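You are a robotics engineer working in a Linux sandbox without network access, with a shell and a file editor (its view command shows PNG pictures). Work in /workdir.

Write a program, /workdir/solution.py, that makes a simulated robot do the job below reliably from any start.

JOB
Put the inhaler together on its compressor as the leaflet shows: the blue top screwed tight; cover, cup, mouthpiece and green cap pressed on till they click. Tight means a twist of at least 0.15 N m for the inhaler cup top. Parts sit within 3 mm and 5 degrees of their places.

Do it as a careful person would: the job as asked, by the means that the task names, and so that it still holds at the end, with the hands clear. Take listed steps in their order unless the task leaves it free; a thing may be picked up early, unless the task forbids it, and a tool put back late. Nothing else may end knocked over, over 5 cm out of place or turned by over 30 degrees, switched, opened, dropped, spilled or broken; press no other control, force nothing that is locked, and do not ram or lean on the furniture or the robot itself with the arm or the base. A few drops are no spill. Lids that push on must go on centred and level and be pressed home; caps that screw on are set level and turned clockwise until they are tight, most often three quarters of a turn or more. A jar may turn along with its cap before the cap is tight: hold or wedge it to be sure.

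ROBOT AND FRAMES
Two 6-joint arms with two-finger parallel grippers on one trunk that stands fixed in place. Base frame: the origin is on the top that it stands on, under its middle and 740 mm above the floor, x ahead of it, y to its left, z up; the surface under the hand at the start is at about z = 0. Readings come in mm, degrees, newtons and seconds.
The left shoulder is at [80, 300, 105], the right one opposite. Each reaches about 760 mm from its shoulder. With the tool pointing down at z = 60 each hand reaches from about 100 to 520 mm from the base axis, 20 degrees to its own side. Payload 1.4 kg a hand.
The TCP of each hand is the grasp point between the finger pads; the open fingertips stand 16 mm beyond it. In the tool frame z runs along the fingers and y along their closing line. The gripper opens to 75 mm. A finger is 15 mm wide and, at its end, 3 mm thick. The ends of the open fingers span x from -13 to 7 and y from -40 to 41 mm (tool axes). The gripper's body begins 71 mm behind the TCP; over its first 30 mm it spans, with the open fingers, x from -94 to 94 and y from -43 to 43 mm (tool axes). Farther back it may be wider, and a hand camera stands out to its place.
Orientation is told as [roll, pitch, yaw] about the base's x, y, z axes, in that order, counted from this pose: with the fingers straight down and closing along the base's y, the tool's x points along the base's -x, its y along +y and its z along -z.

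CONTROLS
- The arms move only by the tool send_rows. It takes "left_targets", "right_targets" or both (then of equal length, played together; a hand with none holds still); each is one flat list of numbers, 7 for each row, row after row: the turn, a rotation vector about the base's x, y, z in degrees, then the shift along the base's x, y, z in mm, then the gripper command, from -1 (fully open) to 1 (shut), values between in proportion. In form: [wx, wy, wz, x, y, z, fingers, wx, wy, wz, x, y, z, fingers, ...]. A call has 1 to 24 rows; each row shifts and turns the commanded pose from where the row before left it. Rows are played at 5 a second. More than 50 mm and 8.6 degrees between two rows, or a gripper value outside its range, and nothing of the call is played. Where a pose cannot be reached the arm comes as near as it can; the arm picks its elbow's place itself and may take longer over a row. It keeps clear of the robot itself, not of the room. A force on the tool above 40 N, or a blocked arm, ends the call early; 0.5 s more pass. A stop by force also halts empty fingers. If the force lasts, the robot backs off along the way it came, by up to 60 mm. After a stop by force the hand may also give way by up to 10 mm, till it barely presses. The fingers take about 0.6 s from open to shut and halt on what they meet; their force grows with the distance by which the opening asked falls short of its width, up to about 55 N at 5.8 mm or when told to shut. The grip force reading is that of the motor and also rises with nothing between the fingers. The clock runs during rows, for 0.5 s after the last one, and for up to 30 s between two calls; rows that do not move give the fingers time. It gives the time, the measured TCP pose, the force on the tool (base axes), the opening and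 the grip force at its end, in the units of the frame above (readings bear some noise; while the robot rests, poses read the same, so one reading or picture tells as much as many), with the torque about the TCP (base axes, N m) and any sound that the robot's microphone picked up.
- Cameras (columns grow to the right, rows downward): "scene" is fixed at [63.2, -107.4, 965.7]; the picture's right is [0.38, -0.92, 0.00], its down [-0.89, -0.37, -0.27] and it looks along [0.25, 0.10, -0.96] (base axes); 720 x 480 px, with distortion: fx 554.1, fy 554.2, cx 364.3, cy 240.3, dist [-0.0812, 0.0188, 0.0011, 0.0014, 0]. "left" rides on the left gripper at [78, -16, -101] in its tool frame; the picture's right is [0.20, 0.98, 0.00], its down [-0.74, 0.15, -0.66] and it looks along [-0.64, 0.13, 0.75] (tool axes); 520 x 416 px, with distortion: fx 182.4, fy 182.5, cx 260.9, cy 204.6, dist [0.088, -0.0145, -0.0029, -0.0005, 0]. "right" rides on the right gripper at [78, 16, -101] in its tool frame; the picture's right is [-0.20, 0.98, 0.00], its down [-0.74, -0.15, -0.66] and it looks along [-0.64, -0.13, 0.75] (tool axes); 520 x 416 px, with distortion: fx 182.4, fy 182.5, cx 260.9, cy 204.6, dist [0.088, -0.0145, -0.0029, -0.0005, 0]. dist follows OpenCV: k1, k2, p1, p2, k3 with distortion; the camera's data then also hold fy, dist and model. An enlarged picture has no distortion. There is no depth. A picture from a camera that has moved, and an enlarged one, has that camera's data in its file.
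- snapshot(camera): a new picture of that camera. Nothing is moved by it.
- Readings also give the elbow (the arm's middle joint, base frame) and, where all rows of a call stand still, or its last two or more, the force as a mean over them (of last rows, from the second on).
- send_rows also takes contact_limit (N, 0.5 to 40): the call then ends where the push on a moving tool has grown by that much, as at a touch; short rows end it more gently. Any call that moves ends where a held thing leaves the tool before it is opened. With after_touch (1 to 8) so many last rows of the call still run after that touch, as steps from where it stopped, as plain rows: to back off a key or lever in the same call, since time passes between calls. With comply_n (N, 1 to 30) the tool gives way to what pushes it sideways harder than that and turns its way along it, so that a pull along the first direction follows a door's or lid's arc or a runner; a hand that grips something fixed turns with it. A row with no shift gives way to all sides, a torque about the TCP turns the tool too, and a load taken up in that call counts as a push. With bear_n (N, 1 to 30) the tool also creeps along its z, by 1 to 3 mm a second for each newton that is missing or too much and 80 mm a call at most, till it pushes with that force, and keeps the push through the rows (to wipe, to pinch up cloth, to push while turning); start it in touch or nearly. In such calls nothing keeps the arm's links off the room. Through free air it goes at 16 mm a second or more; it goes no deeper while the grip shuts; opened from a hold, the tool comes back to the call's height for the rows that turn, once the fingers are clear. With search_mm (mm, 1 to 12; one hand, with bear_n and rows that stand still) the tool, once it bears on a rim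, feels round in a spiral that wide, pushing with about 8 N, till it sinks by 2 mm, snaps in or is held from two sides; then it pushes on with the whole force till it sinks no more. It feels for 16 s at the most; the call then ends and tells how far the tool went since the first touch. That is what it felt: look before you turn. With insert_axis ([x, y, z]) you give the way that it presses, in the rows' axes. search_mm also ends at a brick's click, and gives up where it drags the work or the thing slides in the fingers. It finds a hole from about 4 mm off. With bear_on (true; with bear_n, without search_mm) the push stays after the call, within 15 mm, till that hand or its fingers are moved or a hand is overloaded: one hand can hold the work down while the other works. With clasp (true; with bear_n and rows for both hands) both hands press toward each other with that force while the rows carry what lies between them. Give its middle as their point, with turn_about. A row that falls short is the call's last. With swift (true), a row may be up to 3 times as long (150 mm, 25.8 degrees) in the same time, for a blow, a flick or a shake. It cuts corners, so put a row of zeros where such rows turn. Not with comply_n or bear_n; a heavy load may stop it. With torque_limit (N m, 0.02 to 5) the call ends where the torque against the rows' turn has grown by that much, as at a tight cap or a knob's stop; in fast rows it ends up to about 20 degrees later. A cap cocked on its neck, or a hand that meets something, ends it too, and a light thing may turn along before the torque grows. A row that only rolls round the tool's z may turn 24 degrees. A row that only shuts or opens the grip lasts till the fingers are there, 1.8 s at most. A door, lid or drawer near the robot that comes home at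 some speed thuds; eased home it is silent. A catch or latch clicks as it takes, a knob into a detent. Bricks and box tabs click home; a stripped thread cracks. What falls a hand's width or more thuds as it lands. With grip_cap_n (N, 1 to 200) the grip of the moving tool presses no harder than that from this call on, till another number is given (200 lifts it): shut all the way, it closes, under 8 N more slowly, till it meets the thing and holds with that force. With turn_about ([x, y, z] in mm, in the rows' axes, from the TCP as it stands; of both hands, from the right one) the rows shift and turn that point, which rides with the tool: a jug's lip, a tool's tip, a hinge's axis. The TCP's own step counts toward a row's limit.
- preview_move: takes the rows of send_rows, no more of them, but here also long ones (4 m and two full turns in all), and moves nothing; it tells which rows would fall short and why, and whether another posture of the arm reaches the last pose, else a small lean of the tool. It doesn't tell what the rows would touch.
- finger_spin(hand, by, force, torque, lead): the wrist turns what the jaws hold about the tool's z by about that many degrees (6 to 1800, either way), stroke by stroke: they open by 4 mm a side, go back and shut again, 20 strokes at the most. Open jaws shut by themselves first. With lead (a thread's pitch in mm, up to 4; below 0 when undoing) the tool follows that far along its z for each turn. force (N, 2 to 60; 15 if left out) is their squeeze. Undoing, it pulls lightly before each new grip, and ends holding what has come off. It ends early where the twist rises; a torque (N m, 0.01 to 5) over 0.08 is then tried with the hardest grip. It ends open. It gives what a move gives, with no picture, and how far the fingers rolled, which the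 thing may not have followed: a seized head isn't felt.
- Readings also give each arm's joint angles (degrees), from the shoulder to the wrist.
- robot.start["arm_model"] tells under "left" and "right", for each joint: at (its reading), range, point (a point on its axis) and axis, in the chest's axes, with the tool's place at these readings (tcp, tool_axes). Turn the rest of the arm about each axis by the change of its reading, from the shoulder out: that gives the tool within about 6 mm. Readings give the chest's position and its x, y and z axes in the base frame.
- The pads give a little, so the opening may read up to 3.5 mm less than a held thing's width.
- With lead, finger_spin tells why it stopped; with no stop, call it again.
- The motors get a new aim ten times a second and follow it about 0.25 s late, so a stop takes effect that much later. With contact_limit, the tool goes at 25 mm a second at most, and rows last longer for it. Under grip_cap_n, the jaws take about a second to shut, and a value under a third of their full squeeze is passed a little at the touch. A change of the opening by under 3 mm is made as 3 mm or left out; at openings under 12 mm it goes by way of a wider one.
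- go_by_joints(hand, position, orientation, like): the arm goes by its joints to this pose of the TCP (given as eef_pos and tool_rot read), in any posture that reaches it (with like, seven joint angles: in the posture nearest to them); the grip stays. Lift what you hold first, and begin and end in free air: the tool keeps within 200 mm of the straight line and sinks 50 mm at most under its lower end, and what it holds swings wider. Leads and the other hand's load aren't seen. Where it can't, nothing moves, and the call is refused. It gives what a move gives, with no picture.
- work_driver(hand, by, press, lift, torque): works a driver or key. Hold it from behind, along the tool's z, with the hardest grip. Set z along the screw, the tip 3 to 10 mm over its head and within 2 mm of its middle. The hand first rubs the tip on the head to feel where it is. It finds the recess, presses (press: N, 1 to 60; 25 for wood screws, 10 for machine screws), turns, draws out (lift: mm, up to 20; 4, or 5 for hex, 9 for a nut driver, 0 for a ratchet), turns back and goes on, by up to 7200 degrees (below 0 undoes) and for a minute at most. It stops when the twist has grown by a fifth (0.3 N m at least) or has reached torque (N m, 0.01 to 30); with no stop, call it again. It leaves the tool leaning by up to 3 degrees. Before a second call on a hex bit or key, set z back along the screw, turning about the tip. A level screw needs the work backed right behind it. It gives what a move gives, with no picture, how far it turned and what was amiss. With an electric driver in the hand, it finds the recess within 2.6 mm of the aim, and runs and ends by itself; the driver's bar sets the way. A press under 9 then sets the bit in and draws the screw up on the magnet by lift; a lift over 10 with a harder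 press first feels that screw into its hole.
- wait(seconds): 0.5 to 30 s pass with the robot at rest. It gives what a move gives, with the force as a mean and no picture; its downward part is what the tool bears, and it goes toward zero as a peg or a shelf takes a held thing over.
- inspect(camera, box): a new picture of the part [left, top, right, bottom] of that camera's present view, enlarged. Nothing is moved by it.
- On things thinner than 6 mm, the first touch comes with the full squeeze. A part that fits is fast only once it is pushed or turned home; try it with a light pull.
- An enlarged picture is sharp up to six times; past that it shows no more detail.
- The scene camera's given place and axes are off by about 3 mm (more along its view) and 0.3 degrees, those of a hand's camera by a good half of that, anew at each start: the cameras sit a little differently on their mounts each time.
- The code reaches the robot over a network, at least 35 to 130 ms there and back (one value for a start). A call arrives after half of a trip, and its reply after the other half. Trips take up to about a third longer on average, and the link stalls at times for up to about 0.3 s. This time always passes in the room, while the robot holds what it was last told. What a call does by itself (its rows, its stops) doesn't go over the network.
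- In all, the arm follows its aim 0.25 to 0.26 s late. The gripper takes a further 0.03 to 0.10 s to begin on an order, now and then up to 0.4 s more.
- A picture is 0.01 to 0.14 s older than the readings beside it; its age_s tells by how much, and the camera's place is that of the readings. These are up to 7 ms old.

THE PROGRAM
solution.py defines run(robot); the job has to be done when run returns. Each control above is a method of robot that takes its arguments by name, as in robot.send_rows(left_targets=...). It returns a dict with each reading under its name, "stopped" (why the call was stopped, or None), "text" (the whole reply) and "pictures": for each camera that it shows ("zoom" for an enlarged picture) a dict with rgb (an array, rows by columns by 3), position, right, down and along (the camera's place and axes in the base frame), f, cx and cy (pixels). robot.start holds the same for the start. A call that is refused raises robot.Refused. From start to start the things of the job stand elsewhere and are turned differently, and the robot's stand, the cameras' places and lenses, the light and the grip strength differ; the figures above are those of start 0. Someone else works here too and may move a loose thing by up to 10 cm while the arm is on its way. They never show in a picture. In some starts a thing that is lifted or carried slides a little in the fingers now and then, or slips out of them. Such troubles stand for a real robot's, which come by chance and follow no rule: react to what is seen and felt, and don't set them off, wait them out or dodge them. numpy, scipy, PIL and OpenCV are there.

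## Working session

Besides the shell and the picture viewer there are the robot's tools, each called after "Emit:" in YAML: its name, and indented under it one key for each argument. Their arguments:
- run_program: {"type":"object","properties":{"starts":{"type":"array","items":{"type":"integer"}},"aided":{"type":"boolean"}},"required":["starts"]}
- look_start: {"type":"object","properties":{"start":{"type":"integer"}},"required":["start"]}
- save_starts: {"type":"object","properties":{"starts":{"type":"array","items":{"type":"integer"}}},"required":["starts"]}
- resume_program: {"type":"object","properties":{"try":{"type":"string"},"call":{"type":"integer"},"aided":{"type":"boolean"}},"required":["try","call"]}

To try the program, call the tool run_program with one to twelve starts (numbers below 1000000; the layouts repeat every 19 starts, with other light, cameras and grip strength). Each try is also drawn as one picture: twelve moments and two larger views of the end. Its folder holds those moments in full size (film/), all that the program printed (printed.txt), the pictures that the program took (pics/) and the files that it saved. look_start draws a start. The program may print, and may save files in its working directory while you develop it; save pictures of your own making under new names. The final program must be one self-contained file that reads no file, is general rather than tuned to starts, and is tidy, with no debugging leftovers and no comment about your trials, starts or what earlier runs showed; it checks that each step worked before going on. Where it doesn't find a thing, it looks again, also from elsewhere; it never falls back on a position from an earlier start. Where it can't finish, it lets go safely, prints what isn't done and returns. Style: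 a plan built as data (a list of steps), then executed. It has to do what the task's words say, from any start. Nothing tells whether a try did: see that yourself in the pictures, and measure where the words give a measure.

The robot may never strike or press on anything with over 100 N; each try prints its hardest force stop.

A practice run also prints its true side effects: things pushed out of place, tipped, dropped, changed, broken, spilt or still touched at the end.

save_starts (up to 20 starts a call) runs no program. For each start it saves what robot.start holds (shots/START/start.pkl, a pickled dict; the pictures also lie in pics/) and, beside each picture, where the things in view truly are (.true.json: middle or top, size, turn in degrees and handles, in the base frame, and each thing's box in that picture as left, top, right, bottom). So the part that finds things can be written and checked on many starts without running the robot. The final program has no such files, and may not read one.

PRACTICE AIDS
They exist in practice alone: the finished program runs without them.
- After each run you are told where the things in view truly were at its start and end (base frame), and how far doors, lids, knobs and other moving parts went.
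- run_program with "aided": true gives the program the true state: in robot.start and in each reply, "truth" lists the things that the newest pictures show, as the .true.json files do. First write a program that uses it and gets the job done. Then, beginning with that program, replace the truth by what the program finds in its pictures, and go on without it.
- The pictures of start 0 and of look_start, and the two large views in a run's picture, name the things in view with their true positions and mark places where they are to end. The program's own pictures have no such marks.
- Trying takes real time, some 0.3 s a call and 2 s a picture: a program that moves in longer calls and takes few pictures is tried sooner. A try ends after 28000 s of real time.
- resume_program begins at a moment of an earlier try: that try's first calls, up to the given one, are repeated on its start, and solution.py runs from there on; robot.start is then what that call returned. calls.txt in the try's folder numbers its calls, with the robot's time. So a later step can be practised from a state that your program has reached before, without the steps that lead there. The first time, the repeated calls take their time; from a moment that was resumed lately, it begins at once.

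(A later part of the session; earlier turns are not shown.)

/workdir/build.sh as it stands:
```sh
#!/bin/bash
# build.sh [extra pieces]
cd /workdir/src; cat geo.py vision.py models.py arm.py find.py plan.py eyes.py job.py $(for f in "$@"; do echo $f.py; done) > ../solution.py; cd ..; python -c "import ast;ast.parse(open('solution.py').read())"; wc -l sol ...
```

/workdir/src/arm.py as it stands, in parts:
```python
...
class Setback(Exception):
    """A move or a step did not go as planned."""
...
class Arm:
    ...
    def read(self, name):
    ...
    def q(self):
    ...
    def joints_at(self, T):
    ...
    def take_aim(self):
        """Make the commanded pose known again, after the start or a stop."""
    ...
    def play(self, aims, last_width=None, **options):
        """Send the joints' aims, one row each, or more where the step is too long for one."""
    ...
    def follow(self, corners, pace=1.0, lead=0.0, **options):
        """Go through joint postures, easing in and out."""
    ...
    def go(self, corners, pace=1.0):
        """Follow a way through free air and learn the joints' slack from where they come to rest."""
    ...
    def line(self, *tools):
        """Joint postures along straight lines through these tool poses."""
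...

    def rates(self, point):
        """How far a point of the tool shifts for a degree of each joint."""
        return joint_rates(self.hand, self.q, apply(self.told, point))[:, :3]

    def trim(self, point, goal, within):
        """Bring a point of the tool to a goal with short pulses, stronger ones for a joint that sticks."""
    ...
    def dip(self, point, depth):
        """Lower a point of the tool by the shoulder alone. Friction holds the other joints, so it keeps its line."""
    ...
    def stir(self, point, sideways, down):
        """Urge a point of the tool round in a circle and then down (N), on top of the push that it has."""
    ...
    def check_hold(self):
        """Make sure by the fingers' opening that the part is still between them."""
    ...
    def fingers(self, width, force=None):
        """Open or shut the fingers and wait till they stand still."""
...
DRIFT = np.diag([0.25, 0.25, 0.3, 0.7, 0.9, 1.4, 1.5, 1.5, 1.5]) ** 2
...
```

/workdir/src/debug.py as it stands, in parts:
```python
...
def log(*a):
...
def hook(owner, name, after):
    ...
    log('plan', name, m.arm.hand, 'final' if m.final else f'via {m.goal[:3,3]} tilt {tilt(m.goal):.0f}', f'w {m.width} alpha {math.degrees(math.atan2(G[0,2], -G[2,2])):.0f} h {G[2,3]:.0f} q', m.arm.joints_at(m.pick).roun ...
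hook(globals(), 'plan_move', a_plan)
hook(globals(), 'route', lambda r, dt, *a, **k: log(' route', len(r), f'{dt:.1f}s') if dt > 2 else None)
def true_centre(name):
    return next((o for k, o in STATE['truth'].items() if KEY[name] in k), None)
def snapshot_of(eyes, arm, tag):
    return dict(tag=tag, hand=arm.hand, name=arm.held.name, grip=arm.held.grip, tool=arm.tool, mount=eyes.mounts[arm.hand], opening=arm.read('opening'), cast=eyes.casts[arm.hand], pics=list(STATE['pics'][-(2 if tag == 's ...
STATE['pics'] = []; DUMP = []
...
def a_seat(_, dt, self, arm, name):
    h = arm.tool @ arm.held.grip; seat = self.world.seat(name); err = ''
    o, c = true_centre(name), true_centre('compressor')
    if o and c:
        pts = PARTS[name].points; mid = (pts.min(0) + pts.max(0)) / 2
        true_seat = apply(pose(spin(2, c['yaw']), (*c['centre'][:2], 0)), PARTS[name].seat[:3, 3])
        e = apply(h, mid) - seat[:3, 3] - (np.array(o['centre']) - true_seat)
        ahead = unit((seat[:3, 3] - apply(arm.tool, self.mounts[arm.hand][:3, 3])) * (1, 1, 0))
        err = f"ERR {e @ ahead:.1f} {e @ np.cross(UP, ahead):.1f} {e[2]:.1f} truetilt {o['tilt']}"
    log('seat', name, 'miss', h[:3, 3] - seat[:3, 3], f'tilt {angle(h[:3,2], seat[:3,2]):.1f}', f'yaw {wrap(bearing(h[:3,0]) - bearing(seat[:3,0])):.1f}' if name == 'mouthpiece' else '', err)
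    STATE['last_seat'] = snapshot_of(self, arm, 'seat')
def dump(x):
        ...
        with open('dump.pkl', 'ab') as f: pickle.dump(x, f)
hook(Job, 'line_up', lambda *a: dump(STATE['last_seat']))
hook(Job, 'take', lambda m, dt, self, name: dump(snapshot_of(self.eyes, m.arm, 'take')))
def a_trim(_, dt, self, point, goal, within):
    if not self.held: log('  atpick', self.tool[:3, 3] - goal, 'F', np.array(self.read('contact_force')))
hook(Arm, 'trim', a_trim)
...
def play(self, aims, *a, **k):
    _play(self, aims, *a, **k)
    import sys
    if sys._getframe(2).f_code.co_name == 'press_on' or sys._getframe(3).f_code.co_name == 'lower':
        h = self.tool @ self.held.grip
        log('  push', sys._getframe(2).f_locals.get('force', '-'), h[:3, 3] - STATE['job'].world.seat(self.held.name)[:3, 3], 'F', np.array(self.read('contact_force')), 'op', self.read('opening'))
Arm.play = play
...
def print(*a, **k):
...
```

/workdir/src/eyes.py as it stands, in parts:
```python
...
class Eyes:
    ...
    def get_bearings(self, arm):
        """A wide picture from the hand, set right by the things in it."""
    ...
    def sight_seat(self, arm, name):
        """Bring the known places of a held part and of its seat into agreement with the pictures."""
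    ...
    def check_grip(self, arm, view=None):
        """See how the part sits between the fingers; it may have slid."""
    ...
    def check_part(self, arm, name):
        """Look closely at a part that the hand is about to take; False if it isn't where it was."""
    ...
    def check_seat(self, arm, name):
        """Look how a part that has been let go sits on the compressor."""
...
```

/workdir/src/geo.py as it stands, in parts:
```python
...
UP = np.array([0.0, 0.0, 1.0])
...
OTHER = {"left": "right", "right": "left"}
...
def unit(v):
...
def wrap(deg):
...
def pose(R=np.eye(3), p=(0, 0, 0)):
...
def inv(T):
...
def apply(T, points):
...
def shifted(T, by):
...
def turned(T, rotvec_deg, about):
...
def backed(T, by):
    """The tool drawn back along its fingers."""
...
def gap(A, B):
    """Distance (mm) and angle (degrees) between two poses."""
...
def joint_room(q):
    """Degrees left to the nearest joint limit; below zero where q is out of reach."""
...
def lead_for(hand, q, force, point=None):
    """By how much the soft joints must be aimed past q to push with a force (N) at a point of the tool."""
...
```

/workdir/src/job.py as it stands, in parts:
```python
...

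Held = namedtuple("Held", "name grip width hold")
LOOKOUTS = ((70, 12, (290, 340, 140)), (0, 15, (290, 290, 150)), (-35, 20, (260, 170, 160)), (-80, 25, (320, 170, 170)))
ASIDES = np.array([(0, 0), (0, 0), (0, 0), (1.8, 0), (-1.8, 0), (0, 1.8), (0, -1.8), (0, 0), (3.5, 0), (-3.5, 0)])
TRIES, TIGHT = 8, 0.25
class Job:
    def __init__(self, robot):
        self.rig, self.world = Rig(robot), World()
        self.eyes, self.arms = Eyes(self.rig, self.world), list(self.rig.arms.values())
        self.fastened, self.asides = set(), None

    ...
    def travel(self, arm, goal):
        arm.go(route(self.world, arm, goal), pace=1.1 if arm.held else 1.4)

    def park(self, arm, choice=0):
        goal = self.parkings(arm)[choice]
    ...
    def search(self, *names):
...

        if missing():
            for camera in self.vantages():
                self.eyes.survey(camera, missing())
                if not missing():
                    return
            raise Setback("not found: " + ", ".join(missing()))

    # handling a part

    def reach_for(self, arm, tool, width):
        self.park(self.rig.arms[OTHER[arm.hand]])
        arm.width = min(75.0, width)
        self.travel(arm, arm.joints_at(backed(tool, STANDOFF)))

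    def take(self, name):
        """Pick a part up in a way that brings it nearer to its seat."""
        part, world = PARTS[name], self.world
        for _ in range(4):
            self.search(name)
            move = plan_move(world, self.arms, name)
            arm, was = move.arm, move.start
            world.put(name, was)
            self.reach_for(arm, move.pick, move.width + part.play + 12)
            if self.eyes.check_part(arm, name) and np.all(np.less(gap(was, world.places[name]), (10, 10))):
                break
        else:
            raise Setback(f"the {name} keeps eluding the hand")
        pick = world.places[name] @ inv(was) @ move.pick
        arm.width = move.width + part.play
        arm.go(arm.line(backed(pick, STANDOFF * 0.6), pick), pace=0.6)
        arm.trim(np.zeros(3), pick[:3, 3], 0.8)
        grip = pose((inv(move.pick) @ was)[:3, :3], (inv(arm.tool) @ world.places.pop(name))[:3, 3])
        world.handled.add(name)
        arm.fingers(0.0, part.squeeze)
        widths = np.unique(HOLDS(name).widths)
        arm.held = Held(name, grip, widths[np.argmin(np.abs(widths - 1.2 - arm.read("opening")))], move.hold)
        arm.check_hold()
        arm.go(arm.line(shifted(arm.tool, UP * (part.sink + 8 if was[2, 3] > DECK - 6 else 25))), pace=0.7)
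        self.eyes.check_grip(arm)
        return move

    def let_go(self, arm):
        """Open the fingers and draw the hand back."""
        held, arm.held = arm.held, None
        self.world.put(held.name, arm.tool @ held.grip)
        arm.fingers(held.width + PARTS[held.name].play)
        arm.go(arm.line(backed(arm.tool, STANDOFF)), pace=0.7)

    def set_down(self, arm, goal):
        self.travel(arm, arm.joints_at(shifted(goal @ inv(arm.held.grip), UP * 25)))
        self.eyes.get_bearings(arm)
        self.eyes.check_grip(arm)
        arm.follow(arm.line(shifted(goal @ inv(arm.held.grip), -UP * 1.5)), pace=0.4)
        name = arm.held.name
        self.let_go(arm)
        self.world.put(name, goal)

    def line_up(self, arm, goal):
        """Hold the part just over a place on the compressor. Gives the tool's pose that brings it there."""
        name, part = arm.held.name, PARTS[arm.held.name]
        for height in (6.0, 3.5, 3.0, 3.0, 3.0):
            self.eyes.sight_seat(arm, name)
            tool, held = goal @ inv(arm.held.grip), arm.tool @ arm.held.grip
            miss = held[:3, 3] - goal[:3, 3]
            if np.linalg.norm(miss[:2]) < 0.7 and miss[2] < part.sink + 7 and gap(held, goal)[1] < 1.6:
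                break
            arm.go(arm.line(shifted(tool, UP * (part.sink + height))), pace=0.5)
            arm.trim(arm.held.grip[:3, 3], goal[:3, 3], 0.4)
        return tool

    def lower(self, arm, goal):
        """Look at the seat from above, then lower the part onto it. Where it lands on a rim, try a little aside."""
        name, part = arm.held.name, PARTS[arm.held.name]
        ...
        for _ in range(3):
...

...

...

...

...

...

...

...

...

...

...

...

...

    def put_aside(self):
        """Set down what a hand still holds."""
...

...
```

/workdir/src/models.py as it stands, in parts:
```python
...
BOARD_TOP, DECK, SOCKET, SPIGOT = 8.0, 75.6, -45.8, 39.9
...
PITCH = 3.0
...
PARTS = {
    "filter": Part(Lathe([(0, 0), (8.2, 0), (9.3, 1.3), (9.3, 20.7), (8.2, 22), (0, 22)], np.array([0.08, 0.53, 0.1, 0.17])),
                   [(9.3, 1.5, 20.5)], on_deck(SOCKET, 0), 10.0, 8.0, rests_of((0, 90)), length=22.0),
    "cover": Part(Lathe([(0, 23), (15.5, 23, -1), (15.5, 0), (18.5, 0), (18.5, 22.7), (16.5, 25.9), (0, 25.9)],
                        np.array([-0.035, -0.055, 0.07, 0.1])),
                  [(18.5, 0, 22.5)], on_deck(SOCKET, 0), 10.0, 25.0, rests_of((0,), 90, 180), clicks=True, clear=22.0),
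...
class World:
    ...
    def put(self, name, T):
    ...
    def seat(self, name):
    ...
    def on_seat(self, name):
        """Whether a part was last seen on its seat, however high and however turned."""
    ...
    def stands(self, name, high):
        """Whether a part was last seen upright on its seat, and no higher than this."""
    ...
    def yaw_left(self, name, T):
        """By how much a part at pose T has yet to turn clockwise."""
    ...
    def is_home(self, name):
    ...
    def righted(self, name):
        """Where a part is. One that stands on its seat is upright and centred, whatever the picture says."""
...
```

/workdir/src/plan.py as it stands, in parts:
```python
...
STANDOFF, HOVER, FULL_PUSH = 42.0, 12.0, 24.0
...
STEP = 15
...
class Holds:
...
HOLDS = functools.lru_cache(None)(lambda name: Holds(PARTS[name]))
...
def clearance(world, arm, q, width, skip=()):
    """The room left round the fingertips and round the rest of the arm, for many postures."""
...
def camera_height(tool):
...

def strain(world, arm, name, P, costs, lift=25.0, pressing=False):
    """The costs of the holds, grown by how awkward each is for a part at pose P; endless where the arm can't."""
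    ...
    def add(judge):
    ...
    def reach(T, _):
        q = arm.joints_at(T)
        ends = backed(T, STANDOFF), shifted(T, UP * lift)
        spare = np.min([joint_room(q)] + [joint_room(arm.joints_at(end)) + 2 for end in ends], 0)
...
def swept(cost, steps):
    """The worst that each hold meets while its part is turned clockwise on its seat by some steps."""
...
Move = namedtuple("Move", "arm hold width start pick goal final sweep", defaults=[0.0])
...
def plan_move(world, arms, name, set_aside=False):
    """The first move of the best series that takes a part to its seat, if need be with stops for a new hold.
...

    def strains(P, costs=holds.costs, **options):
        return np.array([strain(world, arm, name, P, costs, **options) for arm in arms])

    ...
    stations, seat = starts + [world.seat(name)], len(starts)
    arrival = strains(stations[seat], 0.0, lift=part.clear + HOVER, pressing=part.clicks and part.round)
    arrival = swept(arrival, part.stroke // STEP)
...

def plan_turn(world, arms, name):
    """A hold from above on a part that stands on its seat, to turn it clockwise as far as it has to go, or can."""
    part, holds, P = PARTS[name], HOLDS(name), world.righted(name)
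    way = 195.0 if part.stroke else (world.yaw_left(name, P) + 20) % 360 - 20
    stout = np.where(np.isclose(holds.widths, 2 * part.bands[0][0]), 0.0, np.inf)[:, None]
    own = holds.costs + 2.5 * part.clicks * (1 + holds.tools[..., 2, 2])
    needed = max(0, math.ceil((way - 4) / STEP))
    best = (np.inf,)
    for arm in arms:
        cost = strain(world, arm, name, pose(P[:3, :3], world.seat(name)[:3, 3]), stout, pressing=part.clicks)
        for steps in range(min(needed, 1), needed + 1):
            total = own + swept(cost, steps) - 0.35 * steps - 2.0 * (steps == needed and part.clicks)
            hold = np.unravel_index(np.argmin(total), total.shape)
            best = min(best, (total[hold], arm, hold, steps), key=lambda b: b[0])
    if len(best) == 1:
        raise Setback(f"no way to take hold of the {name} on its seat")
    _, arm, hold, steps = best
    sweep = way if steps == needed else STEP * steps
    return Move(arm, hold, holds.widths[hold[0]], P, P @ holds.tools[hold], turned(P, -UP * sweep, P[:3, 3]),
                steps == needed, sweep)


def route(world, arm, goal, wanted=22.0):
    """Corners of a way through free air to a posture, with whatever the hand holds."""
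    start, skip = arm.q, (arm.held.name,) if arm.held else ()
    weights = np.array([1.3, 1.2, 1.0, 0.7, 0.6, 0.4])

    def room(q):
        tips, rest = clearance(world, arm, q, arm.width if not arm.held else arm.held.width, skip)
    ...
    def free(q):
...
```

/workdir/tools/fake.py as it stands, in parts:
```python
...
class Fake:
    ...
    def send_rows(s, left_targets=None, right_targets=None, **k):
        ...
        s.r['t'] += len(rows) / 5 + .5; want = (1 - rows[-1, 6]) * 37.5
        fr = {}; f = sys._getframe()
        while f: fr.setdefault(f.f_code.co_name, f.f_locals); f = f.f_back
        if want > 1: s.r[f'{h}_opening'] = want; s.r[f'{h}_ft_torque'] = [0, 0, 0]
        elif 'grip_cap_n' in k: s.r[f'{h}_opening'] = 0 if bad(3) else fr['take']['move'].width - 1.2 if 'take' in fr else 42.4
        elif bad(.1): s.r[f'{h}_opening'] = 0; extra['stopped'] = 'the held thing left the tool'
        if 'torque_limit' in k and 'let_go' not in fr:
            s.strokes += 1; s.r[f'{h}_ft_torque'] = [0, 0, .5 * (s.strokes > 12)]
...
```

```bash
cd /workdir && python - <<'EOF'
import re
s = open('src/job.py').read()
head, rest = s.split("    # handling a part\n")
tail = rest[rest.index("    def put_aside(self):"):]
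head = head.replace('Held = namedtuple("Held", "name grip width hold")', 'Held = namedtuple("Held", "name grip width hold seated")')
head = head.replace("self.fastened, self.asides = set(), None", "self.clicks, self.asides = 0, None")
head = head.replace("""pace=1.1 if arm.held else 1.4)
""", """pace=1.1 if arm.held else 1.4)
        arm.take_aim()
""")
body = '''    # handling a part

    def reach_for(self, arm, tool, width):
        self.park(self.rig.arms[OTHER[arm.hand]])
        arm.width = min(75.0, width)
        self.travel(arm, arm.joints_at(backed(tool, STANDOFF)))

    def grasp(self, name, planner):
        """Shut the fingers on a part in the way that a planner finds best."""
        part, world = PARTS[name], self.world
        for _ in range(4):
            self.search(name)
            move = planner(world, self.arms, name)
            arm, was = move.arm, move.start
            world.put(name, was)
            self.reach_for(arm, move.pick, move.width + part.play + 12)
            if self.eyes.check_part(arm, name) and np.all(np.less(gap(was, world.righted(name)), (10, 10))):
                break
        else:
            raise Setback(f"the {name} keeps eluding the hand")
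        place, seated = world.righted(name), world.on_seat(name)
        pick = place @ inv(was) @ move.pick
        arm.width = move.width + part.play
        arm.go(arm.line(backed(pick, STANDOFF * 0.6), pick), pace=0.6)
        arm.trim(np.zeros(3), pick[:3, 3], 0.8)
        grip = pose((inv(move.pick) @ was)[:3, :3], apply(inv(arm.tool), place[:3, 3]))
        del world.places[name]
        world.handled[name] += 1
        arm.fingers(0.0, part.squeeze)
        widths = np.unique(HOLDS(name).widths)
        arm.held = Held(name, grip, widths[np.argmin(np.abs(widths - 1.2 - arm.read("opening")))], move.hold, seated)
        arm.check_hold()
        return move

    def take(self, name):
        """Pick a part up in a way that brings it nearer to its seat."""
        move = self.grasp(name, plan_move)
        arm = move.arm
        arm.go(arm.line(shifted(arm.tool, UP * lift_for(self.world, name, move.start))), pace=0.7)
        arm.held = arm.held._replace(seated=False)
        self.eyes.check_grip(arm)
        return move

    def let_go(self, arm):
        """Open the fingers and draw the hand back. A part that is left on its seat is looked at."""
        held, arm.held = arm.held, None
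        self.world.put(held.name, arm.tool @ held.grip)
        arm.fingers(held.width + PARTS[held.name].play)
        arm.go(arm.line(backed(arm.tool, STANDOFF)), pace=0.7)
        if held.seated:
            self.eyes.check_seat(arm, held.name)

    def set_down(self, arm, goal):
        self.travel(arm, arm.joints_at(shifted(goal @ inv(arm.held.grip), UP * 25)))
        self.eyes.get_bearings(arm)
        self.eyes.check_grip(arm)
        arm.follow(arm.line(shifted(goal @ inv(arm.held.grip), -UP * 1.5)), pace=0.4)
        name = arm.held.name
        self.let_go(arm)
        self.world.put(name, goal)

    def line_up(self, arm, goal):
        """Hold the part just over the rim of its seat, where a dip of the shoulder will lead it in."""
        name, part = arm.held.name, PARTS[arm.held.name]
        rim = goal[:3, 3] + UP * (part.sink - 1)
        for _ in range(5):
            self.eyes.sight_seat(arm, name)
            held, origin = arm.tool @ arm.held.grip, arm.held.grip[:3, 3]
            slant = arm.rates(origin)[1] / arm.rates(origin)[1, 2]
            over, askew = held[2, 3] - goal[2, 3], gap(held, goal)[1] > 1.6
            miss = math.dist(held[:3, 3], rim + slant * (held[2, 3] - rim[2]))
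            if miss < 0.6 and over < part.sink + 7.5 and not askew:
                return
            height = part.sink + 4 if miss < 3 and over < part.clear + 9 else part.clear + 6
            wanted = pose(goal[:3, :3], rim + slant * (goal[2, 3] + height - rim[2]))
            if askew or gap(held, wanted)[0] > 3.5:
                arm.go(arm.line(wanted @ inv(arm.held.grip)), pace=0.5)
            arm.trim(origin, wanted[:3, 3], 0.45)
        if miss > 3 or math.hypot(*(apply(arm.tool, origin) - wanted[:3, 3])[:2]) > 1.5:
            raise Setback(f"the {name} can't be lined up")

    def settle(self, arm, goal):
        """Lower a part that is lined up, stirring it where it catches. Gives whether it went in."""
        part, origin = PARTS[arm.held.name], arm.held.grip[:3, 3]

        def height():
            return (apply(arm.tool, origin) - goal[:3, 3])[2]

        bottom = max(part.sink - 10.0, 0.0)
        entered = part.rise + 3 if part.stroke else (part.sink + bottom - 1) / 2
        arm.dip(origin, height() - bottom)
        for sideways in (0.7, 1.4, 2.2):
            if height() > entered:
                arm.stir(origin, sideways, 5.0 * part.clicks)
        if height() > entered:
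            return False
        arm.follow(arm.line(shifted(goal @ inv(arm.held.grip), UP * part.rise * 0.3)), pace=0.3)
        return part.clicks or height() < part.rise + 3

    def lower(self, arm, goal):
        """Look at the seat from above, then lower the part onto it. Where it lands on a rim, try a little aside."""
        name, part = arm.held.name, PARTS[arm.held.name]
        tool, low = goal @ inv(arm.held.grip), part.clear + HOVER
        heights = np.linspace(np.clip(DECK + 55 - camera_height(tool), low, 90), low, 5)
        postures = arm.joints_at(shifted(tool, np.outer(heights, UP)))
        self.travel(arm, postures[np.argmax(np.minimum(joint_room(postures), 3.0))])
        ahead = unit((goal[:3, 3] - apply(arm.tool, self.eyes.mounts[arm.hand][:3, 3])) * (1, 1, 0))
        for _ in range(3):
            tried = shifted(goal, next(self.asides) @ np.array([ahead, np.cross(UP, ahead)]))
            self.line_up(arm, tried)
            if self.settle(arm, tried):
                arm.held = arm.held._replace(seated=True)
                return
            arm.follow(arm.line(shifted(tried @ inv(arm.held.grip), UP * (part.sink + 5))), pace=0.5)
        arm.doubt = arm.doubt + 2 * DRIFT
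        raise Setback(f"the {name} doesn't go onto its seat")

    def insert(self, name):
        """Take a part, change the hold on the way if need be, and lower it onto its seat."""
        for _ in range(5):
            move = plan_move(self.world, self.arms, name) if any(arm.held for arm in self.arms) else self.take(name)
            if move.final:
                self.lower(move.arm, move.goal)
                return move
            self.set_down(move.arm, move.goal)
        raise Setback(f"no good hold on the {name}")

    def face(self, name):
        """Take hold of a part that stands on its seat, and turn it till it faces the right way."""
        axis = self.world.seat(name)[:3, 3]
        for _ in range(5):
            move = self.grasp(name, plan_turn)
            arm, sweep = move.arm, move.sweep
            for _ in range(0 if PARTS[name].round else 5):
                arm.follow(arm.arc(arm.tool, axis, sweep), pace=0.8, torque_limit=TIGHT)
                self.eyes.sight_seat(arm, name)
                sweep = self.world.yaw_left(name, arm.tool @ arm.held.grip)
                if abs(sweep) < 1 or not move.final:
                    break
            if abs(sweep) < 2.5:
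                return arm
            self.let_go(arm)
        raise Setback(f"the {name} doesn't turn")

    def press(self, arm):
        """Push the held part straight down, harder and harder till it clicks."""
        clicks, origin = self.rig.clicks, arm.held.grip[:3, 3]
        height = apply(arm.tool, origin)[2] - self.world.seat(arm.held.name)[2, 3]
        arm.follow(arm.line(shifted(arm.tool, -UP * max(height, 1.0))), pace=0.3)
        eased, lead = arm.aim, lead_for(arm.hand, arm.q, -UP, apply(arm.told, origin))
        for force in range(6, 28, 3):
            if self.rig.clicks == clicks:
                arm.play(np.linspace(arm.aim, eased + lead * force, 4)[[1, 2, 3, 3]])
            if self.rig.clicks == clicks and force in (21, 24):
                arm.stir(origin, 2.0, 0.0)
        arm.play(np.linspace(arm.aim, eased, 6)[[1, 2, 3, 4, 5, 5]])

    def stroke(self, arm, first, axis, sweep, push=0.0):
        """Turn the tool clockwise about an upright axis, till the twist rises at the most. Gives the way it took."""
        way = arm.arc(first, axis, sweep)
        try:
            arm.follow(way[1:], pace=1.2, lead=lead_for(arm.hand, way[-1], -UP * push), torque_limit=TIGHT)
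        except Setback:
            arm.follow(arm.line(turned(arm.tool, -UP * 7.0, axis)), pace=0.4)
        return way[:1 + np.argmin(np.linalg.norm(way - arm.q, axis=1))]

    def twist_released(self, arm, axis, width):
        """Open the fingers. The twist that leaves the arm is the one that the part had borne."""
        def twist():
            return (arm.read("ft_torque") + np.cross(arm.tool[:3, 3] - axis, arm.read("contact_force")) / 1000)[2]

        borne = twist()
        arm.play([arm.aim], width)
        arm.play([arm.aim] * 3)
        return borne - twist()

    # the three ways to fit a part; each takes up the work where an earlier attempt left it

    def set_in(self, name):
        if not self.world.is_home(name):
            self.let_go(self.insert(name).arm)

    def press_on(self, name):
        """A part that has to face a certain way is set on loosely, then taken anew from above."""
        part, world = PARTS[name], self.world
        if self.rig.clicks > self.clicks and world.is_home(name):
            return
        arm = None if world.stands(name, part.sink - 1.5) else self.insert(name).arm
        if arm and not part.round:
            self.let_go(arm)
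        if not (arm and arm.held):
            arm = self.face(name)
        self.press(arm)
        self.let_go(arm)
        if self.rig.clicks <= self.clicks:
            raise Setback(f"the {name} doesn't click")

    def screw_on(self, name):
        """Start the thread, then turn stroke by stroke. The grip slips before anything else can give."""
        part, world = PARTS[name], self.world
        axis = world.seat(name)[:3, 3]
        if not world.stands(name, part.rise + 3):
            move = self.insert(name)
            first = shifted(move.goal @ inv(move.arm.held.grip), UP * part.rise * 0.3)
            self.stroke(move.arm, first, axis, part.stroke, push=2.0)
            self.let_go(move.arm)
        for squeeze in (20.0, 20.0, 26.0, 32.0):
            move = plan_turn(world, self.arms, name)
            arm, width, rise = move.arm, move.width + part.play, move.start[2, 3] - axis[2]
            lowest = shifted(move.pick, -UP * rise)
            self.reach_for(arm, move.pick, width + 6)
            self.eyes.check_seat(arm, name)
            arm.width = width
            arm.go(arm.line(move.pick), pace=0.7)
            for _ in range(int(rise / PITCH * 360 / move.sweep) + 3):
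                arm.fingers(0.0, squeeze)
                rise = max(0.0, rise - PITCH * move.sweep / 360)
                way = self.stroke(arm, shifted(lowest, UP * rise), axis, move.sweep)
                twist = self.twist_released(arm, axis, width)
                arm.go(way[::-1], pace=1.5)
                if twist > TIGHT:
                    break
            arm.go(arm.line(backed(arm.tool, STANDOFF)), pace=0.7)
            self.eyes.check_seat(arm, name)
            if twist > TIGHT and world.is_home(name):
                return
        raise Setback(f"the {name} doesn't get tight")

    # checking and trying again

    def recover(self):
        """Get the hands clear after a setback. A part that is on its seat is left there, another stays in the hand."""
        for arm in self.arms:
            with contextlib.suppress(Setback):
                if arm.held and arm.held.seated:
                    self.let_go(arm)
                elif arm.held:
                    arm.check_hold()
            with contextlib.suppress(Setback):
                if not arm.held:
                    arm.fingers(max(arm.width, arm.read("opening") + 10, 30))
                if np.min(clearance(self.world, arm, arm.q[None], arm.width)) < 25:
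                    arm.go(arm.line(shifted(arm.tool, UP * 30) if arm.held else backed(arm.tool, 30)), pace=0.6)

    def carry_out(self, name, action):
        """One step of the plan: do it, check it, and try again after a setback."""
        self.clicks, self.asides = self.rig.clicks, itertools.cycle(ASIDES)
        for attempt in range(TRIES):
            try:
                self.search("compressor", *([] if any(arm.held for arm in self.arms) else [name]))
                action(self, name)
                if not self.world.is_home(name):
                    raise Setback(f"the {name} isn't home")
                self.world.fitted.append(name)
                self.world.put(name, self.world.seat(name))
                return
            except Setback as setback:
                print(f"{name}: {setback}; trying again")
                self.recover()
                if attempt % 3 == 2:
                    self.put_aside()
        raise Setback(f"the {name} could not be fitted")

'''
open('src/job.py', 'w').write(head + body + tail)

a = open('src/arm.py').read()
a = a.replace('''    def rates(self, point):''', '''    def arc(self, first, axis, sweep):
        """Joint postures that turn a tool pose clockwise about an upright axis, as far as they are in reach."""
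        turns = np.linspace(0, sweep, 2 + int(abs(sweep) / 7.6))
        way = self.joints_at(np.array([turned(first, -UP * a, axis) for a in turns]))
        return way[:1 + np.argmax(np.r_[joint_room(way[1:]) < 1, True])]

    def rates(self, point):''')
open('src/arm.py', 'w').write(a)

p = open('src/plan.py').read()
p = p.replace('''def strain(world, arm, name, P, costs, lift=25.0, pressing=False):''', '''def lift_for(world, name, P):
    """How far a part at pose P has to be lifted to come free."""
    x, y, z = apply(inv(world.seat(name)), P[:3, 3])
    return max(25.0, PARTS[name].clear + HOVER - z) if math.hypot(x, y) < 15 and z > -15 else 25.0


def strain(world, arm, name, P, costs, pressing=False):''')
p = p.replace("ends = backed(T, STANDOFF), shifted(T, UP * lift)", "ends = backed(T, STANDOFF), shifted(T, UP * lift_for(world, name, P))")
p = p.replace("arrival = strains(stations[seat], 0.0, lift=part.clear + HOVER, pressing=part.clicks and part.round)", "arrival = strains(stations[seat], 0.0, pressing=part.clicks and part.round)")
p = p.replace('''    part, holds, P = PARTS[name], HOLDS(name), world.righted(name)
''', '''    part, holds, P = PARTS[name], HOLDS(name), world.righted(name)
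    if not world.stands(name, part.sink + 3):
        raise Setback(f"the {name} sits askew")
''')
open('src/plan.py', 'w').write(p)
EOF
grep -n "lift" src/plan.py
```

```text
84:def lift_for(world, name, P):
85:    """How far a part at pose P has to be lifted to come free."""
104:        ends = backed(T, STANDOFF), shifted(T, UP * lift_for(world, name, P))
```

```bash
cd /workdir && python - <<'EOF'
p = open('src/plan.py').read()
p = p.replace("def strain(world, arm, name, P, costs, pressing=False):", "def strain(world, arm, name, P, costs, lift, pressing):")
p = p.replace("shifted(T, UP * lift_for(world, name, P))", "shifted(T, UP * lift)")
p = p.replace('''    def strains(P, costs=holds.costs, **options):
        return np.array([strain(world, arm, name, P, costs, **options) for arm in arms])''', '''    def strains(P, costs=holds.costs, pressing=False):
        return np.array([strain(world, arm, name, P, costs, lift_for(world, name, P), pressing) for arm in arms])''')
p = p.replace("stout, pressing=part.clicks)", "stout, part.sink, part.clicks)")
open('src/plan.py', 'w').write(p)
j = open('src/job.py').read()
j = j.replace('''        self.world.put(held.name, arm.tool @ held.grip)
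        arm.fingers(held.width''', '''        self.world.put(held.name, arm.tool @ held.grip)
        self.world.doubted.add(held.name)
        arm.fingers(held.width''')
open('src/job.py', 'w').write(j)
d = open('src/debug.py').read()
d = d.replace('''    if sys._getframe(2).f_code.co_name == 'press_on' or sys._getframe(3).f_code.co_name == 'lower':
        h = self.tool @ self.held.grip
        log('  push', sys._getframe(2).f_locals.get('force', '-'), h[:3, 3]''', '''    fr = {}; f = sys._getframe()
    while f: fr.setdefault(f.f_code.co_name, f.f_locals); f = f.f_back
    if ('press' in fr or 'settle' in fr or 'face' in fr and 'follow' in fr) and self.held:
        h = self.tool @ self.held.grip
        log('  push', 'dip' if 'dip' in fr else 'stir' if 'stir' in fr else 'line' if 'follow' in fr else fr.get('press', {}).get('force', '-'), h[:3, 3]''')
d = d.replace('''hook(globals(), 'plan_move', a_plan)
''', '''hook(globals(), 'plan_move', a_plan)
def a_turn(m, dt, world, arms, name):
    G = HOLDS(name).tools[m.hold[0], 0]
    log('turn', name, m.arm.hand, m.final, f'sweep {m.sweep:.0f} w {m.width} alpha {math.degrees(math.atan2(G[0,2], -G[2,2])):.0f} h {G[2,3]:.0f} q', m.arm.joints_at(m.pick).round().astype(int), m.arm.joints_at(m.goal @ inv(m.start) @ m.pick).round().astype(int), f'{dt:.1f}s')
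hook(globals(), 'plan_turn', a_turn)
''')
d = d.replace('''        err = f"ERR {e @ ahead:.1f} {e @ np.cross(UP, ahead):.1f} {e[2]:.1f} truetilt {o['tilt']}"''', '''        err = f"ERR {e @ ahead:.1f} {e @ np.cross(UP, ahead):.1f} {e[2]:.1f} truetilt {o['tilt']}" + (f" trueyaw {wrap(o['yaw'] - c['yaw']):.1f}" if name == 'mouthpiece' else '')''')
d = d.replace('''    if not self.held: log('  atpick', self.tool[:3, 3] - goal, 'F', np.array(self.read('contact_force')))''', '''    log('  trim' if self.held else '  atpick', apply(self.tool, point) - goal, 'F', np.array(self.read('contact_force')))''')
d = d.replace("hook(Job, 'line_up', lambda *a: dump(STATE['last_seat']))\nhook(Job, 'take', lambda m, dt, self, name: dump(snapshot_of(self.eyes, m.arm, 'take')))\n", "")
open('src/debug.py', 'w').write(d)
f = open('tools/fake.py').read()
f = f.replace("fr['take']['move'].width - 1.2 if 'take' in fr", "fr['grasp']['move'].width - 1.2 if 'grasp' in fr")
f = f.replace("if 'torque_limit' in k and 'let_go' not in fr:", "if 'torque_limit' in k and 'screw_on' in fr:")
open('tools/fake.py', 'w').write(f)
EOF
./build.sh debug && (python tools/fake.py 3 & python tools/fake.py 0; wait) && grep -v -E "wide|close|grip|above" /tmp/fake3/log.txt | cut -c1-170 | tail -70
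```

```text
2232 solution.py
The inhaler is put together.
layout 0: 456 s, 228 calls, real 127 s
The inhaler is put together.
layout 3: 542 s, 253 calls, real 144 s
[ 306.0] turn top right False sweep 150 w 43.6 alpha 20 h -0 q [ 27  10  96  71  70 -77] [ 36  10  95  72 110  80] 4.1s
[ 307.3] onseat top 0.60 [0. 0. 0.] tilt 0.0 yaw 0.0  
[ 320.8] stroke 150.0/150 off [-0. -0.  0.] F [ 0.1  0.3 -0.4] Mz 0.0 op 42.4 0.0
[ 323.0]   twist 0.00 Mz after 0 op 57.6
[ 342.2] stroke 150.0/150 off [-0.  0.  0.] F [ 0.1  0.3 -0.4] Mz 0.0 op 42.4 0.0
[ 344.4]   twist 0.00 Mz after 0 op 57.6
[ 359.5]    >> send_rows torque None
[ 359.5] SETBACK the right arm stopped: torque
[ 362.2] stroke 97.5/150 off [-0.1  0.6 -0. ] F [ 0.1  0.3 -0.4] Mz 0.5 op 42.4 0.0
[ 364.4]   twist 0.50 Mz after 0 op 57.6
[ 372.9] onseat top 0.60 [0. 0. 0.] tilt 0.0 yaw 0.0  
[ 372.9] DONE top real 103
[ 372.9] plan mouthpiece right final w 28.9 alpha 90 h 2 q [ -1  36  79  68  83 -24] [ 58 -17 163 -56 148   0] 23.2s
[ 380.5]   atpick [-0.  0.  0.] F [ 0.1  0.3 -0.4]
[ 392.4] seat mouthpiece miss [-0.  -0.  66.1] tilt 0.0 yaw -105.0 
[ 395.1]   trim [ 0. -0. -0.] F [ 0.1  0.3 -0.4]
[ 395.1] seat mouthpiece miss [-1.4 -2.2 22. ] tilt 0.0 yaw -105.0 
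[ 398.1]   trim [0.1 0.2 0.8] F [ 0.1  0.3 -0.4]
[ 398.1] seat mouthpiece miss [-0.4 -0.7 20.8] tilt 0.2 yaw -105.0 
[ 400.4]   push dip [1.  1.6 5.9] F [ 0.1  0.3 -0.4] op 27.7
[ 402.7]   push line [ 0.  -0.   2.1] F [ 0.1  0.3 -0.4] op 27.7
[ 406.1] onseat mouthpiece 0.60 [0. 0. 0.] tilt 0.0 yaw -105.0  
[ 406.1] turn mouthpiece right False sweep 105 w 28.9 alpha 30 h 20 q [ 26   0  97  61  68 -45] [ 39   5  91  71 118  66] 2.4s
[ 406.1]  route 3 3.1s
[ 413.3] onseat mouthpiece 0.60 [0. 0. 0.] tilt 0.0 yaw -105.0  
[ 415.6]   atpick [ 0.  0. -0.] F [ 0.1  0.3 -0.4]
[ 427.0]   push line [-0. -0.  0.] F [ 0.1  0.3 -0.4] op 27.7
[ 427.0] seat mouthpiece miss [-0. -0.  0.] tilt 0.0 yaw 150.0 
[ 430.4] onseat mouthpiece 0.60 [0. 0. 0.] tilt 0.0 yaw 150.0  
[ 430.4] turn mouthpiece right False sweep 15 w 28.9 alpha 40 h 22 q [ 43  -5 104  57 123  51] [ 45   3  96  69 128  71] 2.3s
[ 432.9] onseat mouthpiece 0.60 [0. 0. 0.] tilt 0.0 yaw 150.0  
[ 435.2]   atpick [ 0.  0. -0.] F [ 0.1  0.3 -0.4]
[ 439.9]   push line [ 0. -0.  0.] F [ 0.1  0.3 -0.4] op 27.7
[ 439.9] seat mouthpiece miss [ 0. -0.  0.] tilt 0.0 yaw 135.0 
[ 443.3] onseat mouthpiece 0.60 [0. 0. 0.] tilt 0.0 yaw 135.0  
[ 443.3] turn mouthpiece right False sweep 15 w 28.9 alpha -50 h 20 q [  60   -9  126   45  138 -112] [ 61   6 112  64 140 -88] 1.7s
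[ 453.5] onseat mouthpiece 0.60 [0. 0. 0.] tilt 0.0 yaw 135.0  
[ 455.8]   atpick [ 0.  0. -0.] F [ 0.1  0.3 -0.4]
[ 460.5]   push line [ 0.  0. -0.] F [ 0.1  0.3 -0.4] op 27.7
[ 460.5] seat mouthpiece miss [ 0.  0. -0.] tilt 0.0 yaw 120.0 
[ 463.9] onseat mouthpiece 0.60 [0. 0. 0.] tilt 0.0 yaw 120.0  
[ 463.9] turn mouthpiece right True sweep 120 w 28.9 alpha 40 h 44 q [ 19   1  93  71  52 -66] [ 45   3  91  74 128  71] 2.5s
[ 471.1] onseat mouthpiece 0.60 [0. 0. 0.] tilt 0.0 yaw 120.0  
[ 473.4]   atpick [ 0.  0. -0.] F [ 0.1  0.3 -0.4]
[ 485.8]   push line [ 0. -0.  0.] F [ 0.1  0.3 -0.4] op 27.7
[ 485.8] seat mouthpiece miss [ 0. -0. -0.] tilt 0.0 yaw 0.0 
[ 487.1]   push line [ 0. -0. -1.] F [ 0.1  0.3 -0.4] op 27.7
[ 488.4]   push 6 [-13.2  -0.7 -17.2] F [ 0.1  0.3 -0.4] op 27.7
[ 489.7]   push 9 [-20.1  -1.2 -24.8] F [ 0.1  0.3 -0.4] op 27.7
[ 491.0]    >> send_rows None snap
[ 491.0]   push 12 [-27.2  -2.  -32.1] F [ 0.1  0.3 -0.4] op 27.7
[ 492.7]   push 27 [ 0. -0. -1.] F [ 0.1  0.3 -0.4] op 27.7
[ 496.1] onseat mouthpiece 0.60 [0. 0. 0.] tilt 0.0 yaw 0.0  
[ 496.1] DONE mouthpiece real 141
[ 496.1] plan cap right final w 28.8 alpha 30 h 18 q [ 78  36  83  44  65 -53] [ 37  -2  91  65 107  33] 2.7s
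[ 507.4]   atpick [ 0.  0. -0.] F [ 0.1  0.3 -0.4]
[ 520.5] seat cap miss [-0. -0. 20.] tilt 0.0  
[ 522.0]   trim [ 0.  0. -0.] F [ 0.1  0.3 -0.4]
[ 522.0] seat cap miss [-1.7 -1.3 14. ] tilt 0.0  
[ 524.3]   push dip [ 1.3  0.9 -0.1] F [ 0.1  0.3 -0.4] op 27.6
[ 526.4]   push line [-0.  -0.   0.3] F [ 0.1  0.3 -0.4] op 27.6
[ 527.7]   push line [-0.  -0.  -0.7] F [ 0.1  0.3 -0.4] op 27.6
[ 529.0]   push 6 [-12.6  -5.9 -17.6] F [ 0.1  0.3 -0.4] op 27.6
[ 530.3]   push 9 [-19.3  -9.1 -25.4] F [ 0.1  0.3 -0.4] op 27.6
[ 531.6]    >> send_rows None snap
[ 531.6]   push 12 [-26.1 -12.4 -32.8] F [ 0.1  0.3 -0.4] op 27.6
[ 533.3]   push 27 [-0.  -0.  -0.7] F [ 0.1  0.3 -0.4] op 27.6
[ 536.7] onseat cap 0.60 [0. 0. 0.] tilt 0.0 yaw 0.0  
[ 536.7] DONE cap real 144
[ 541.8] The inhaler is put together.solution.py:845: UserWarning: Gimbal lock detected. Setting third angle to zero since it is not possible to uniquely determine all angles.
  reply = getattr(self.robot, control)(**arguments)
solution.py:1878: UserWarning: Gimbal lock detected. Setting third angle to zero since it is not possible to uniquely determine all angles.
  self.travel(arm, postures[np.argmax(np.minimum(joint_room(postures), 3.0))])
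```

```bash
cd /workdir && python - <<'EOF'
p = open('src/plan.py').read()
a, b = p.index("def plan_turn("), p.index("def route(")
p = p[:a] + '''def plan_turn(world, arms, name):
    """A hold from above on a part that stands on its seat, for the first of the strokes that turn it clockwise."""
    part, holds, P = PARTS[name], HOLDS(name), world.righted(name)
    if not world.stands(name, part.sink + 3):
        raise Setback(f"the {name} sits askew")
    way = 195.0 if part.stroke else (world.yaw_left(name, P) + 20) % 360 - 20
    needed = max(0, math.ceil((way - 4) / STEP))
    stout = np.where(np.isclose(holds.widths, 2 * part.bands[0][0]), 0.0, np.inf)[:, None]
    home = pose(P[:3, :3], world.seat(name)[:3, 3])
    strains = np.array([strain(world, arm, name, home, stout, part.sink, part.clicks) for arm in arms])
    own = holds.costs + 2.5 * part.clicks * (1 + holds.tools[..., 2, 2])

    def costs(begin, end):
        return own + np.roll(swept(strains, end - begin), begin, -1)

    to_come = 0.35 * np.arange(needed, -1, -1.0)
    for begin in () if part.stroke else range(needed - 1, 0, -1):
        to_come[begin] = 2.0 + min(costs(begin, end).min() + to_come[end] for end in range(begin + 1, needed + 1))
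    total, steps = min((costs(0, end).min() + to_come[end], end) for end in range(min(needed, 1), needed + 1))
    if not np.isfinite(total):
        raise Setback(f"no way to take hold of the {name} on its seat")
    a, k, first = np.unravel_index(np.argmin(costs(0, steps)), strains.shape)
    sweep = way if steps == needed else STEP * steps
    return Move(arms[a], (k, first), holds.widths[k], P, P @ holds.tools[k, first], turned(P, -UP * sweep, P[:3, 3]),
                steps == needed, sweep)


''' + p[b:]
open('src/plan.py', 'w').write(p)
EOF
./build.sh debug && (python tools/fake.py 3 & python tools/fake.py 4; wait; python tools/fake.py 5 & python tools/fake.py 7; wait) 2>&1 | grep -v -i -E "gimbal|reply =|self.travel"; for L in 3 4 5 7; do grep -E "plan|turn|SETB" /tmp/fake$L/log.txt | cut -c1-150; done
```

```text
2235 solution.py
The inhaler is put together.
layout 4: 459 s, 215 calls, real 83 s
The inhaler is put together.
layout 3: 531 s, 245 calls, real 114 s
The inhaler is put together.
layout 5: 509 s, 239 calls, real 94 s
The inhaler is put together.
layout 7: 509 s, 244 calls, real 99 s
[   9.4] plan filter left final w 18.6 alpha -20 h 28 q [ 28   6 125  55  71  72] [  64   30   77   69  110 -102] 7.8s
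[  43.1] plan cover left final w 37.0 alpha 30 h 24 q [ 75  40  72  51 116  57] [ 56  26  79  57 115  52] 5.8s
[  79.3] plan cup left via [257.   97.   26.9] tilt 90 w 37.8 alpha 110 h 5 q [ 66  14 110  36  90   0] [ 44   6 119  55  70 -91] 20.8s
[ 101.9] plan cup left final w 37.8 alpha 60 h 35 q [ 75  23 109  64 116 -57] [ 71  33  77  40 145  55] 3.1s
[ 138.4] plan cone left final w 12.0 alpha 30 h 49 q [ 38  43  61  56  67 -48] [57 37 54 59 88 -3] 1.9s
[ 165.2] plan top right via [250.  80.   8.] tilt 0 w 22.7 alpha 50 h 43 q [  1  -2 135   1 113  21] [ 76  17 111  22 132  49] 17.2s
[ 198.2] plan top right final w 22.7 alpha 40 h 44 q [ 67  12 115  16 104  18] [ 24 -11 112  45  68 -30] 8.9s
[ 229.8] turn top right False sweep 150 w 43.6 alpha 20 h -0 q [ 27  10  96  71  70 -77] [ 36  10  95  72 110  80] 4.8s
[ 306.0] turn top right False sweep 150 w 43.6 alpha 20 h -0 q [ 27  10  96  71  70 -77] [ 36  10  95  72 110  80] 4.7s
[ 359.5] SETBACK the right arm stopped: torque
[ 372.9] plan mouthpiece right final w 28.9 alpha 90 h 2 q [ -1  36  79  68  83 -24] [ 58 -17 163 -56 148   0] 17.2s
[ 406.1] turn mouthpiece right False sweep 120 w 28.9 alpha 40 h 22 q [ 19   1  98  66  52 -66] [ 45   3  96  69 128  71] 1.4s
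[ 432.4] turn mouthpiece right False sweep 15 w 28.9 alpha -50 h 20 q [  60   -9  126   45  138 -112] [ 61   6 112  64 140 -88] 1.3s
[ 453.0] turn mouthpiece right True sweep 120 w 28.9 alpha 40 h 44 q [ 19   1  93  71  52 -66] [ 45   3  91  74 128  71] 1.7s
[ 485.2] plan cap right final w 28.8 alpha 30 h 18 q [ 78  36  83  44  65 -53] [ 37  -2  91  65 107  33] 2.2s
[  10.0] plan filter left final w 18.6 alpha -10 h 28 q [ 13  -2 130  50  80 103] [  47    9  102   67  100 -103] 6.4s
[  44.7] plan cover left final w 37.0 alpha 10 h 22 q [ 38 -14 137  55  80 -82] [ 38  14  94  66  82 -52] 6.3s
[  76.6] plan cup left final w 37.8 alpha 80 h 32 q [ 31 -18 144  44  78  47] [ 65  -3 149 -41 139  12] 3.1s
[ 117.4] plan cone left final w 12.0 alpha -30 h 49 q [  1  25 100  54  60  91] [  64   15   94   65  119 -103] 2.0s
[ 158.5] plan top left final w 22.7 alpha 40 h 44 q [58 47 61 32 88 -1] [ 53   3  99  44 113  31] 9.6s
[ 194.0] turn top left False sweep 120 w 43.6 alpha 30 h 15 q [ 52  18  82  67 118  65] [ 39  18  84  65  63 -62] 3.9s
[ 262.4] turn top left False sweep 120 w 43.6 alpha 30 h 15 q [ 52  18  82  67 118  65] [ 39  18  84  65  63 -62] 4.4s
[ 311.1] SETBACK the left arm stopped: torque
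[ 324.5] plan mouthpiece left final w 28.9 alpha -50 h 10 q [ 28  56  47  72  50 -70] [ 21  14 104  54  40 100] 19.6s
[ 358.9] turn mouthpiece left False sweep 105 w 28.9 alpha 50 h 44 q [ 59   4  95  49 131  47] [ 31  12  84  66  43 -66] 4.5s
[ 384.2] turn mouthpiece left True sweep 45 w 28.9 alpha 50 h 44 q [ 61  14  82  68 138  69] [ 51  -8 110  30 106  14] 3.2s
[ 411.7] plan cap left final w 28.8 alpha 30 h 17 q [-18 -23 146  62 101 102] [ 50  12  76  66 107  31] 5.0s
[  10.0] plan filter left final w 18.6 alpha -10 h 28 q [ 71  24  98  64  98 -49] [ 22  16  94  68  80 106] 7.7s
[  48.0] plan cover left final w 37.0 alpha 10 h 24 q [-12   7 123  52  79  78] [ 34  22  83  67  85 -32] 4.4s
[  85.8] plan cup right final w 37.8 alpha 70 h 20 q [ 80  11 124  64  96 -17] [ 28  15 115   8  28 -44] 2.3s
[ 136.4] plan cone left final w 12.0 alpha -30 h 49 q [ -5  22 105  56  60  85] [26 25 80 72 60 95] 2.2s
[ 171.3] plan top left final w 22.7 alpha 40 h 44 q [60 53 51 36 90  0] [ 48   6  96  41 107  21] 7.3s
[ 207.2] turn top left False sweep 135 w 43.6 alpha 50 h 7 q [ 58  23  84  63 139  77] [ 29  23  83  65  41 -78] 3.9s
[ 280.0] turn top left False sweep 135 w 43.6 alpha 50 h 7 q [ 58  23  84  63 139  77] [ 29  23  83  65  41 -78] 2.1s
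[ 331.1] SETBACK the left arm stopped: torque
[ 344.5] plan mouthpiece right via [ 302.9 -200.    22.4] tilt 90 w 28.9 alpha -70 h 9 q [29 36 80 44 87  9] [ 21 -10 136  34  93  22] 22.6s
[ 376.1] plan mouthpiece right final w 28.9 alpha -60 h 12 q [ 35 -11 138  32 114  28] [23 32 85 64 30 89] 4.8s
[ 402.7] turn mouthpiece right True sweep 15 w 28.9 alpha 30 h 38 q [ 49  21  70  62 102  22] [ 50  24  65  68 110  38] 3.8s
[ 427.6] plan cap left via [220.  80.   8.] tilt 0 w 28.8 alpha 0 h 18 q [   1  -10  139   51   90 -104] [ 45   1 126  52  90 105] 13.6s
[ 467.6] plan cap left final w 28.8 alpha 30 h 18 q [ 59 -12 140  25 104  26] [ 46  16  71  65 102  22] 5.3s
[  10.6] plan filter left final w 18.6 alpha 60 h 24 q [ 20   7 136  66  82  14] [ 54   6 117  30 146  58] 2.2s
[  44.1] plan cover left final w 37.0 alpha -10 h 24 q [ 58 -28 147  52 102  57] [ 24  19  91  68  80 103] 5.3s
[  78.9] plan cup right final w 37.8 alpha 70 h 32 q [ 43  13 118  46  66  59] [ 24  14 114   9  28 -43] 3.0s
[ 126.7] plan cone left final w 12.0 alpha -30 h 49 q [ -9  11 119  63  63  63] [ 27  23  83  65  61 109] 2.4s
[ 160.6] plan top left final w 22.7 alpha 50 h 43 q [ 62  58  45  31 114  22] [ 48   3 106  24 107  15] 6.3s
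[ 196.1] turn top left False sweep 120 w 43.6 alpha 40 h 14 q [ 53  27  74  65 128  67] [ 34  24  77  60  54 -61] 3.5s
[ 265.3] turn top left False sweep 120 w 43.6 alpha 40 h 14 q [ 53  27  74  65 128  67] [ 34  24  77  60  54 -61] 3.8s
[ 314.0] SETBACK the left arm stopped: torque
[ 327.4] plan mouthpiece left via [213.8  73.8  22.4] tilt 90 w 28.9 alpha 110 h 2 q [62 42 69 49 94 25] [ 59   2 124  55 111 105] 22.6s
[ 350.2] plan mouthpiece left final w 28.9 alpha -50 h 10 q [ 39  15 113  67  51 -98] [ 22  22  94  52  41 106] 16.8s
[ 388.6] turn mouthpiece left False sweep 105 w 28.9 alpha 50 h 44 q [ 55  14  83  51 131  47] [ 30  22  71  65  43 -62] 4.2s
[ 413.3] turn mouthpiece left True sweep 45 w 28.9 alpha 50 h 44 q [ 56  25  66  72 138  68] [ 48   3 100  30 107  15] 3.4s
[ 440.6] plan cap left via [180.  -0.   8.] tilt 0 w 28.8 alpha -20 h 19 q [-50  -4 141  61  82  24] [ 50  12 121  46  70  96] 12.7s
[ 467.3] plan cap left final w 28.8 alpha 30 h 18 q [ 72   0 130  23 103  24] [45 22 64 66 99 17] 2.4s
```

```bash
cd /workdir && (timeout 560 python tools/fake.py 8 0.05 a & timeout 560 python tools/fake.py 9 0.08 b; wait) 2>&1 | grep -v -i -E "gimbal|reply =|self.travel"; for L in 8 9; do grep -E "SETB|DONE|Trace|Error" /tmp/fake$L/log.txt | cut -c1-110; done
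```

```text
The inhaler is put together.
layout 8: 652 s, 322 calls, real 117 s
The inhaler is put together.
layout 9: 688 s, 327 calls, real 155 s
[  54.3] DONE filter real 10
[  90.9] DONE cover real 16
[ 134.2] DONE cup real 19
[ 162.8] SETBACK the cone isn't home
[ 178.0] SETBACK the compressor isn't where it was
[ 202.9] SETBACK the left arm stopped: force
[ 228.9] SETBACK the cone isn't in the hand
[ 252.2] SETBACK the cone isn't in the hand
[ 292.7] DONE cone real 43
[ 306.0] SETBACK the top isn't in the hand
[ 415.7] SETBACK the right arm stopped: the held thing left the tool
[ 478.8] SETBACK the right arm stopped: torque
[ 492.2] DONE top real 71
[ 528.7] SETBACK the mouthpiece isn't in the hand
[ 585.9] SETBACK the right arm stopped: force
[ 611.0] DONE mouthpiece real 113
[ 643.2] DONE cap real 117
[  40.2] SETBACK the compressor isn't where it was
[  53.9] DONE filter real 10
[  88.1] DONE cover real 16
[ 127.9] DONE cup real 19
[ 150.2] SETBACK the cone isn't in the hand
[ 181.4] DONE cone real 27
[ 194.7] SETBACK the top isn't in the hand
[ 222.1] SETBACK the top isn't in the hand
[ 275.0] SETBACK the compressor isn't where it was
[ 307.6] SETBACK the left arm stopped: force
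[ 414.1] SETBACK the left arm stopped: torque
[ 427.5] DONE top real 71
[ 486.1] SETBACK the mouthpiece isn't in the hand
[ 527.6] SETBACK the compressor isn't where it was
[ 579.4] DONE mouthpiece real 135
[ 591.1] SETBACK the cap isn't in the hand
[ 629.0] SETBACK the compressor isn't where it was
[ 646.2] SETBACK the compressor isn't where it was
[ 649.4] SETBACK no way to take the cap to its place
[ 676.2] SETBACK the left arm stopped: the held thing left the tool
[ 679.6] SETBACK the compressor isn't where it was
[ 687.8] DONE cap real 155
```

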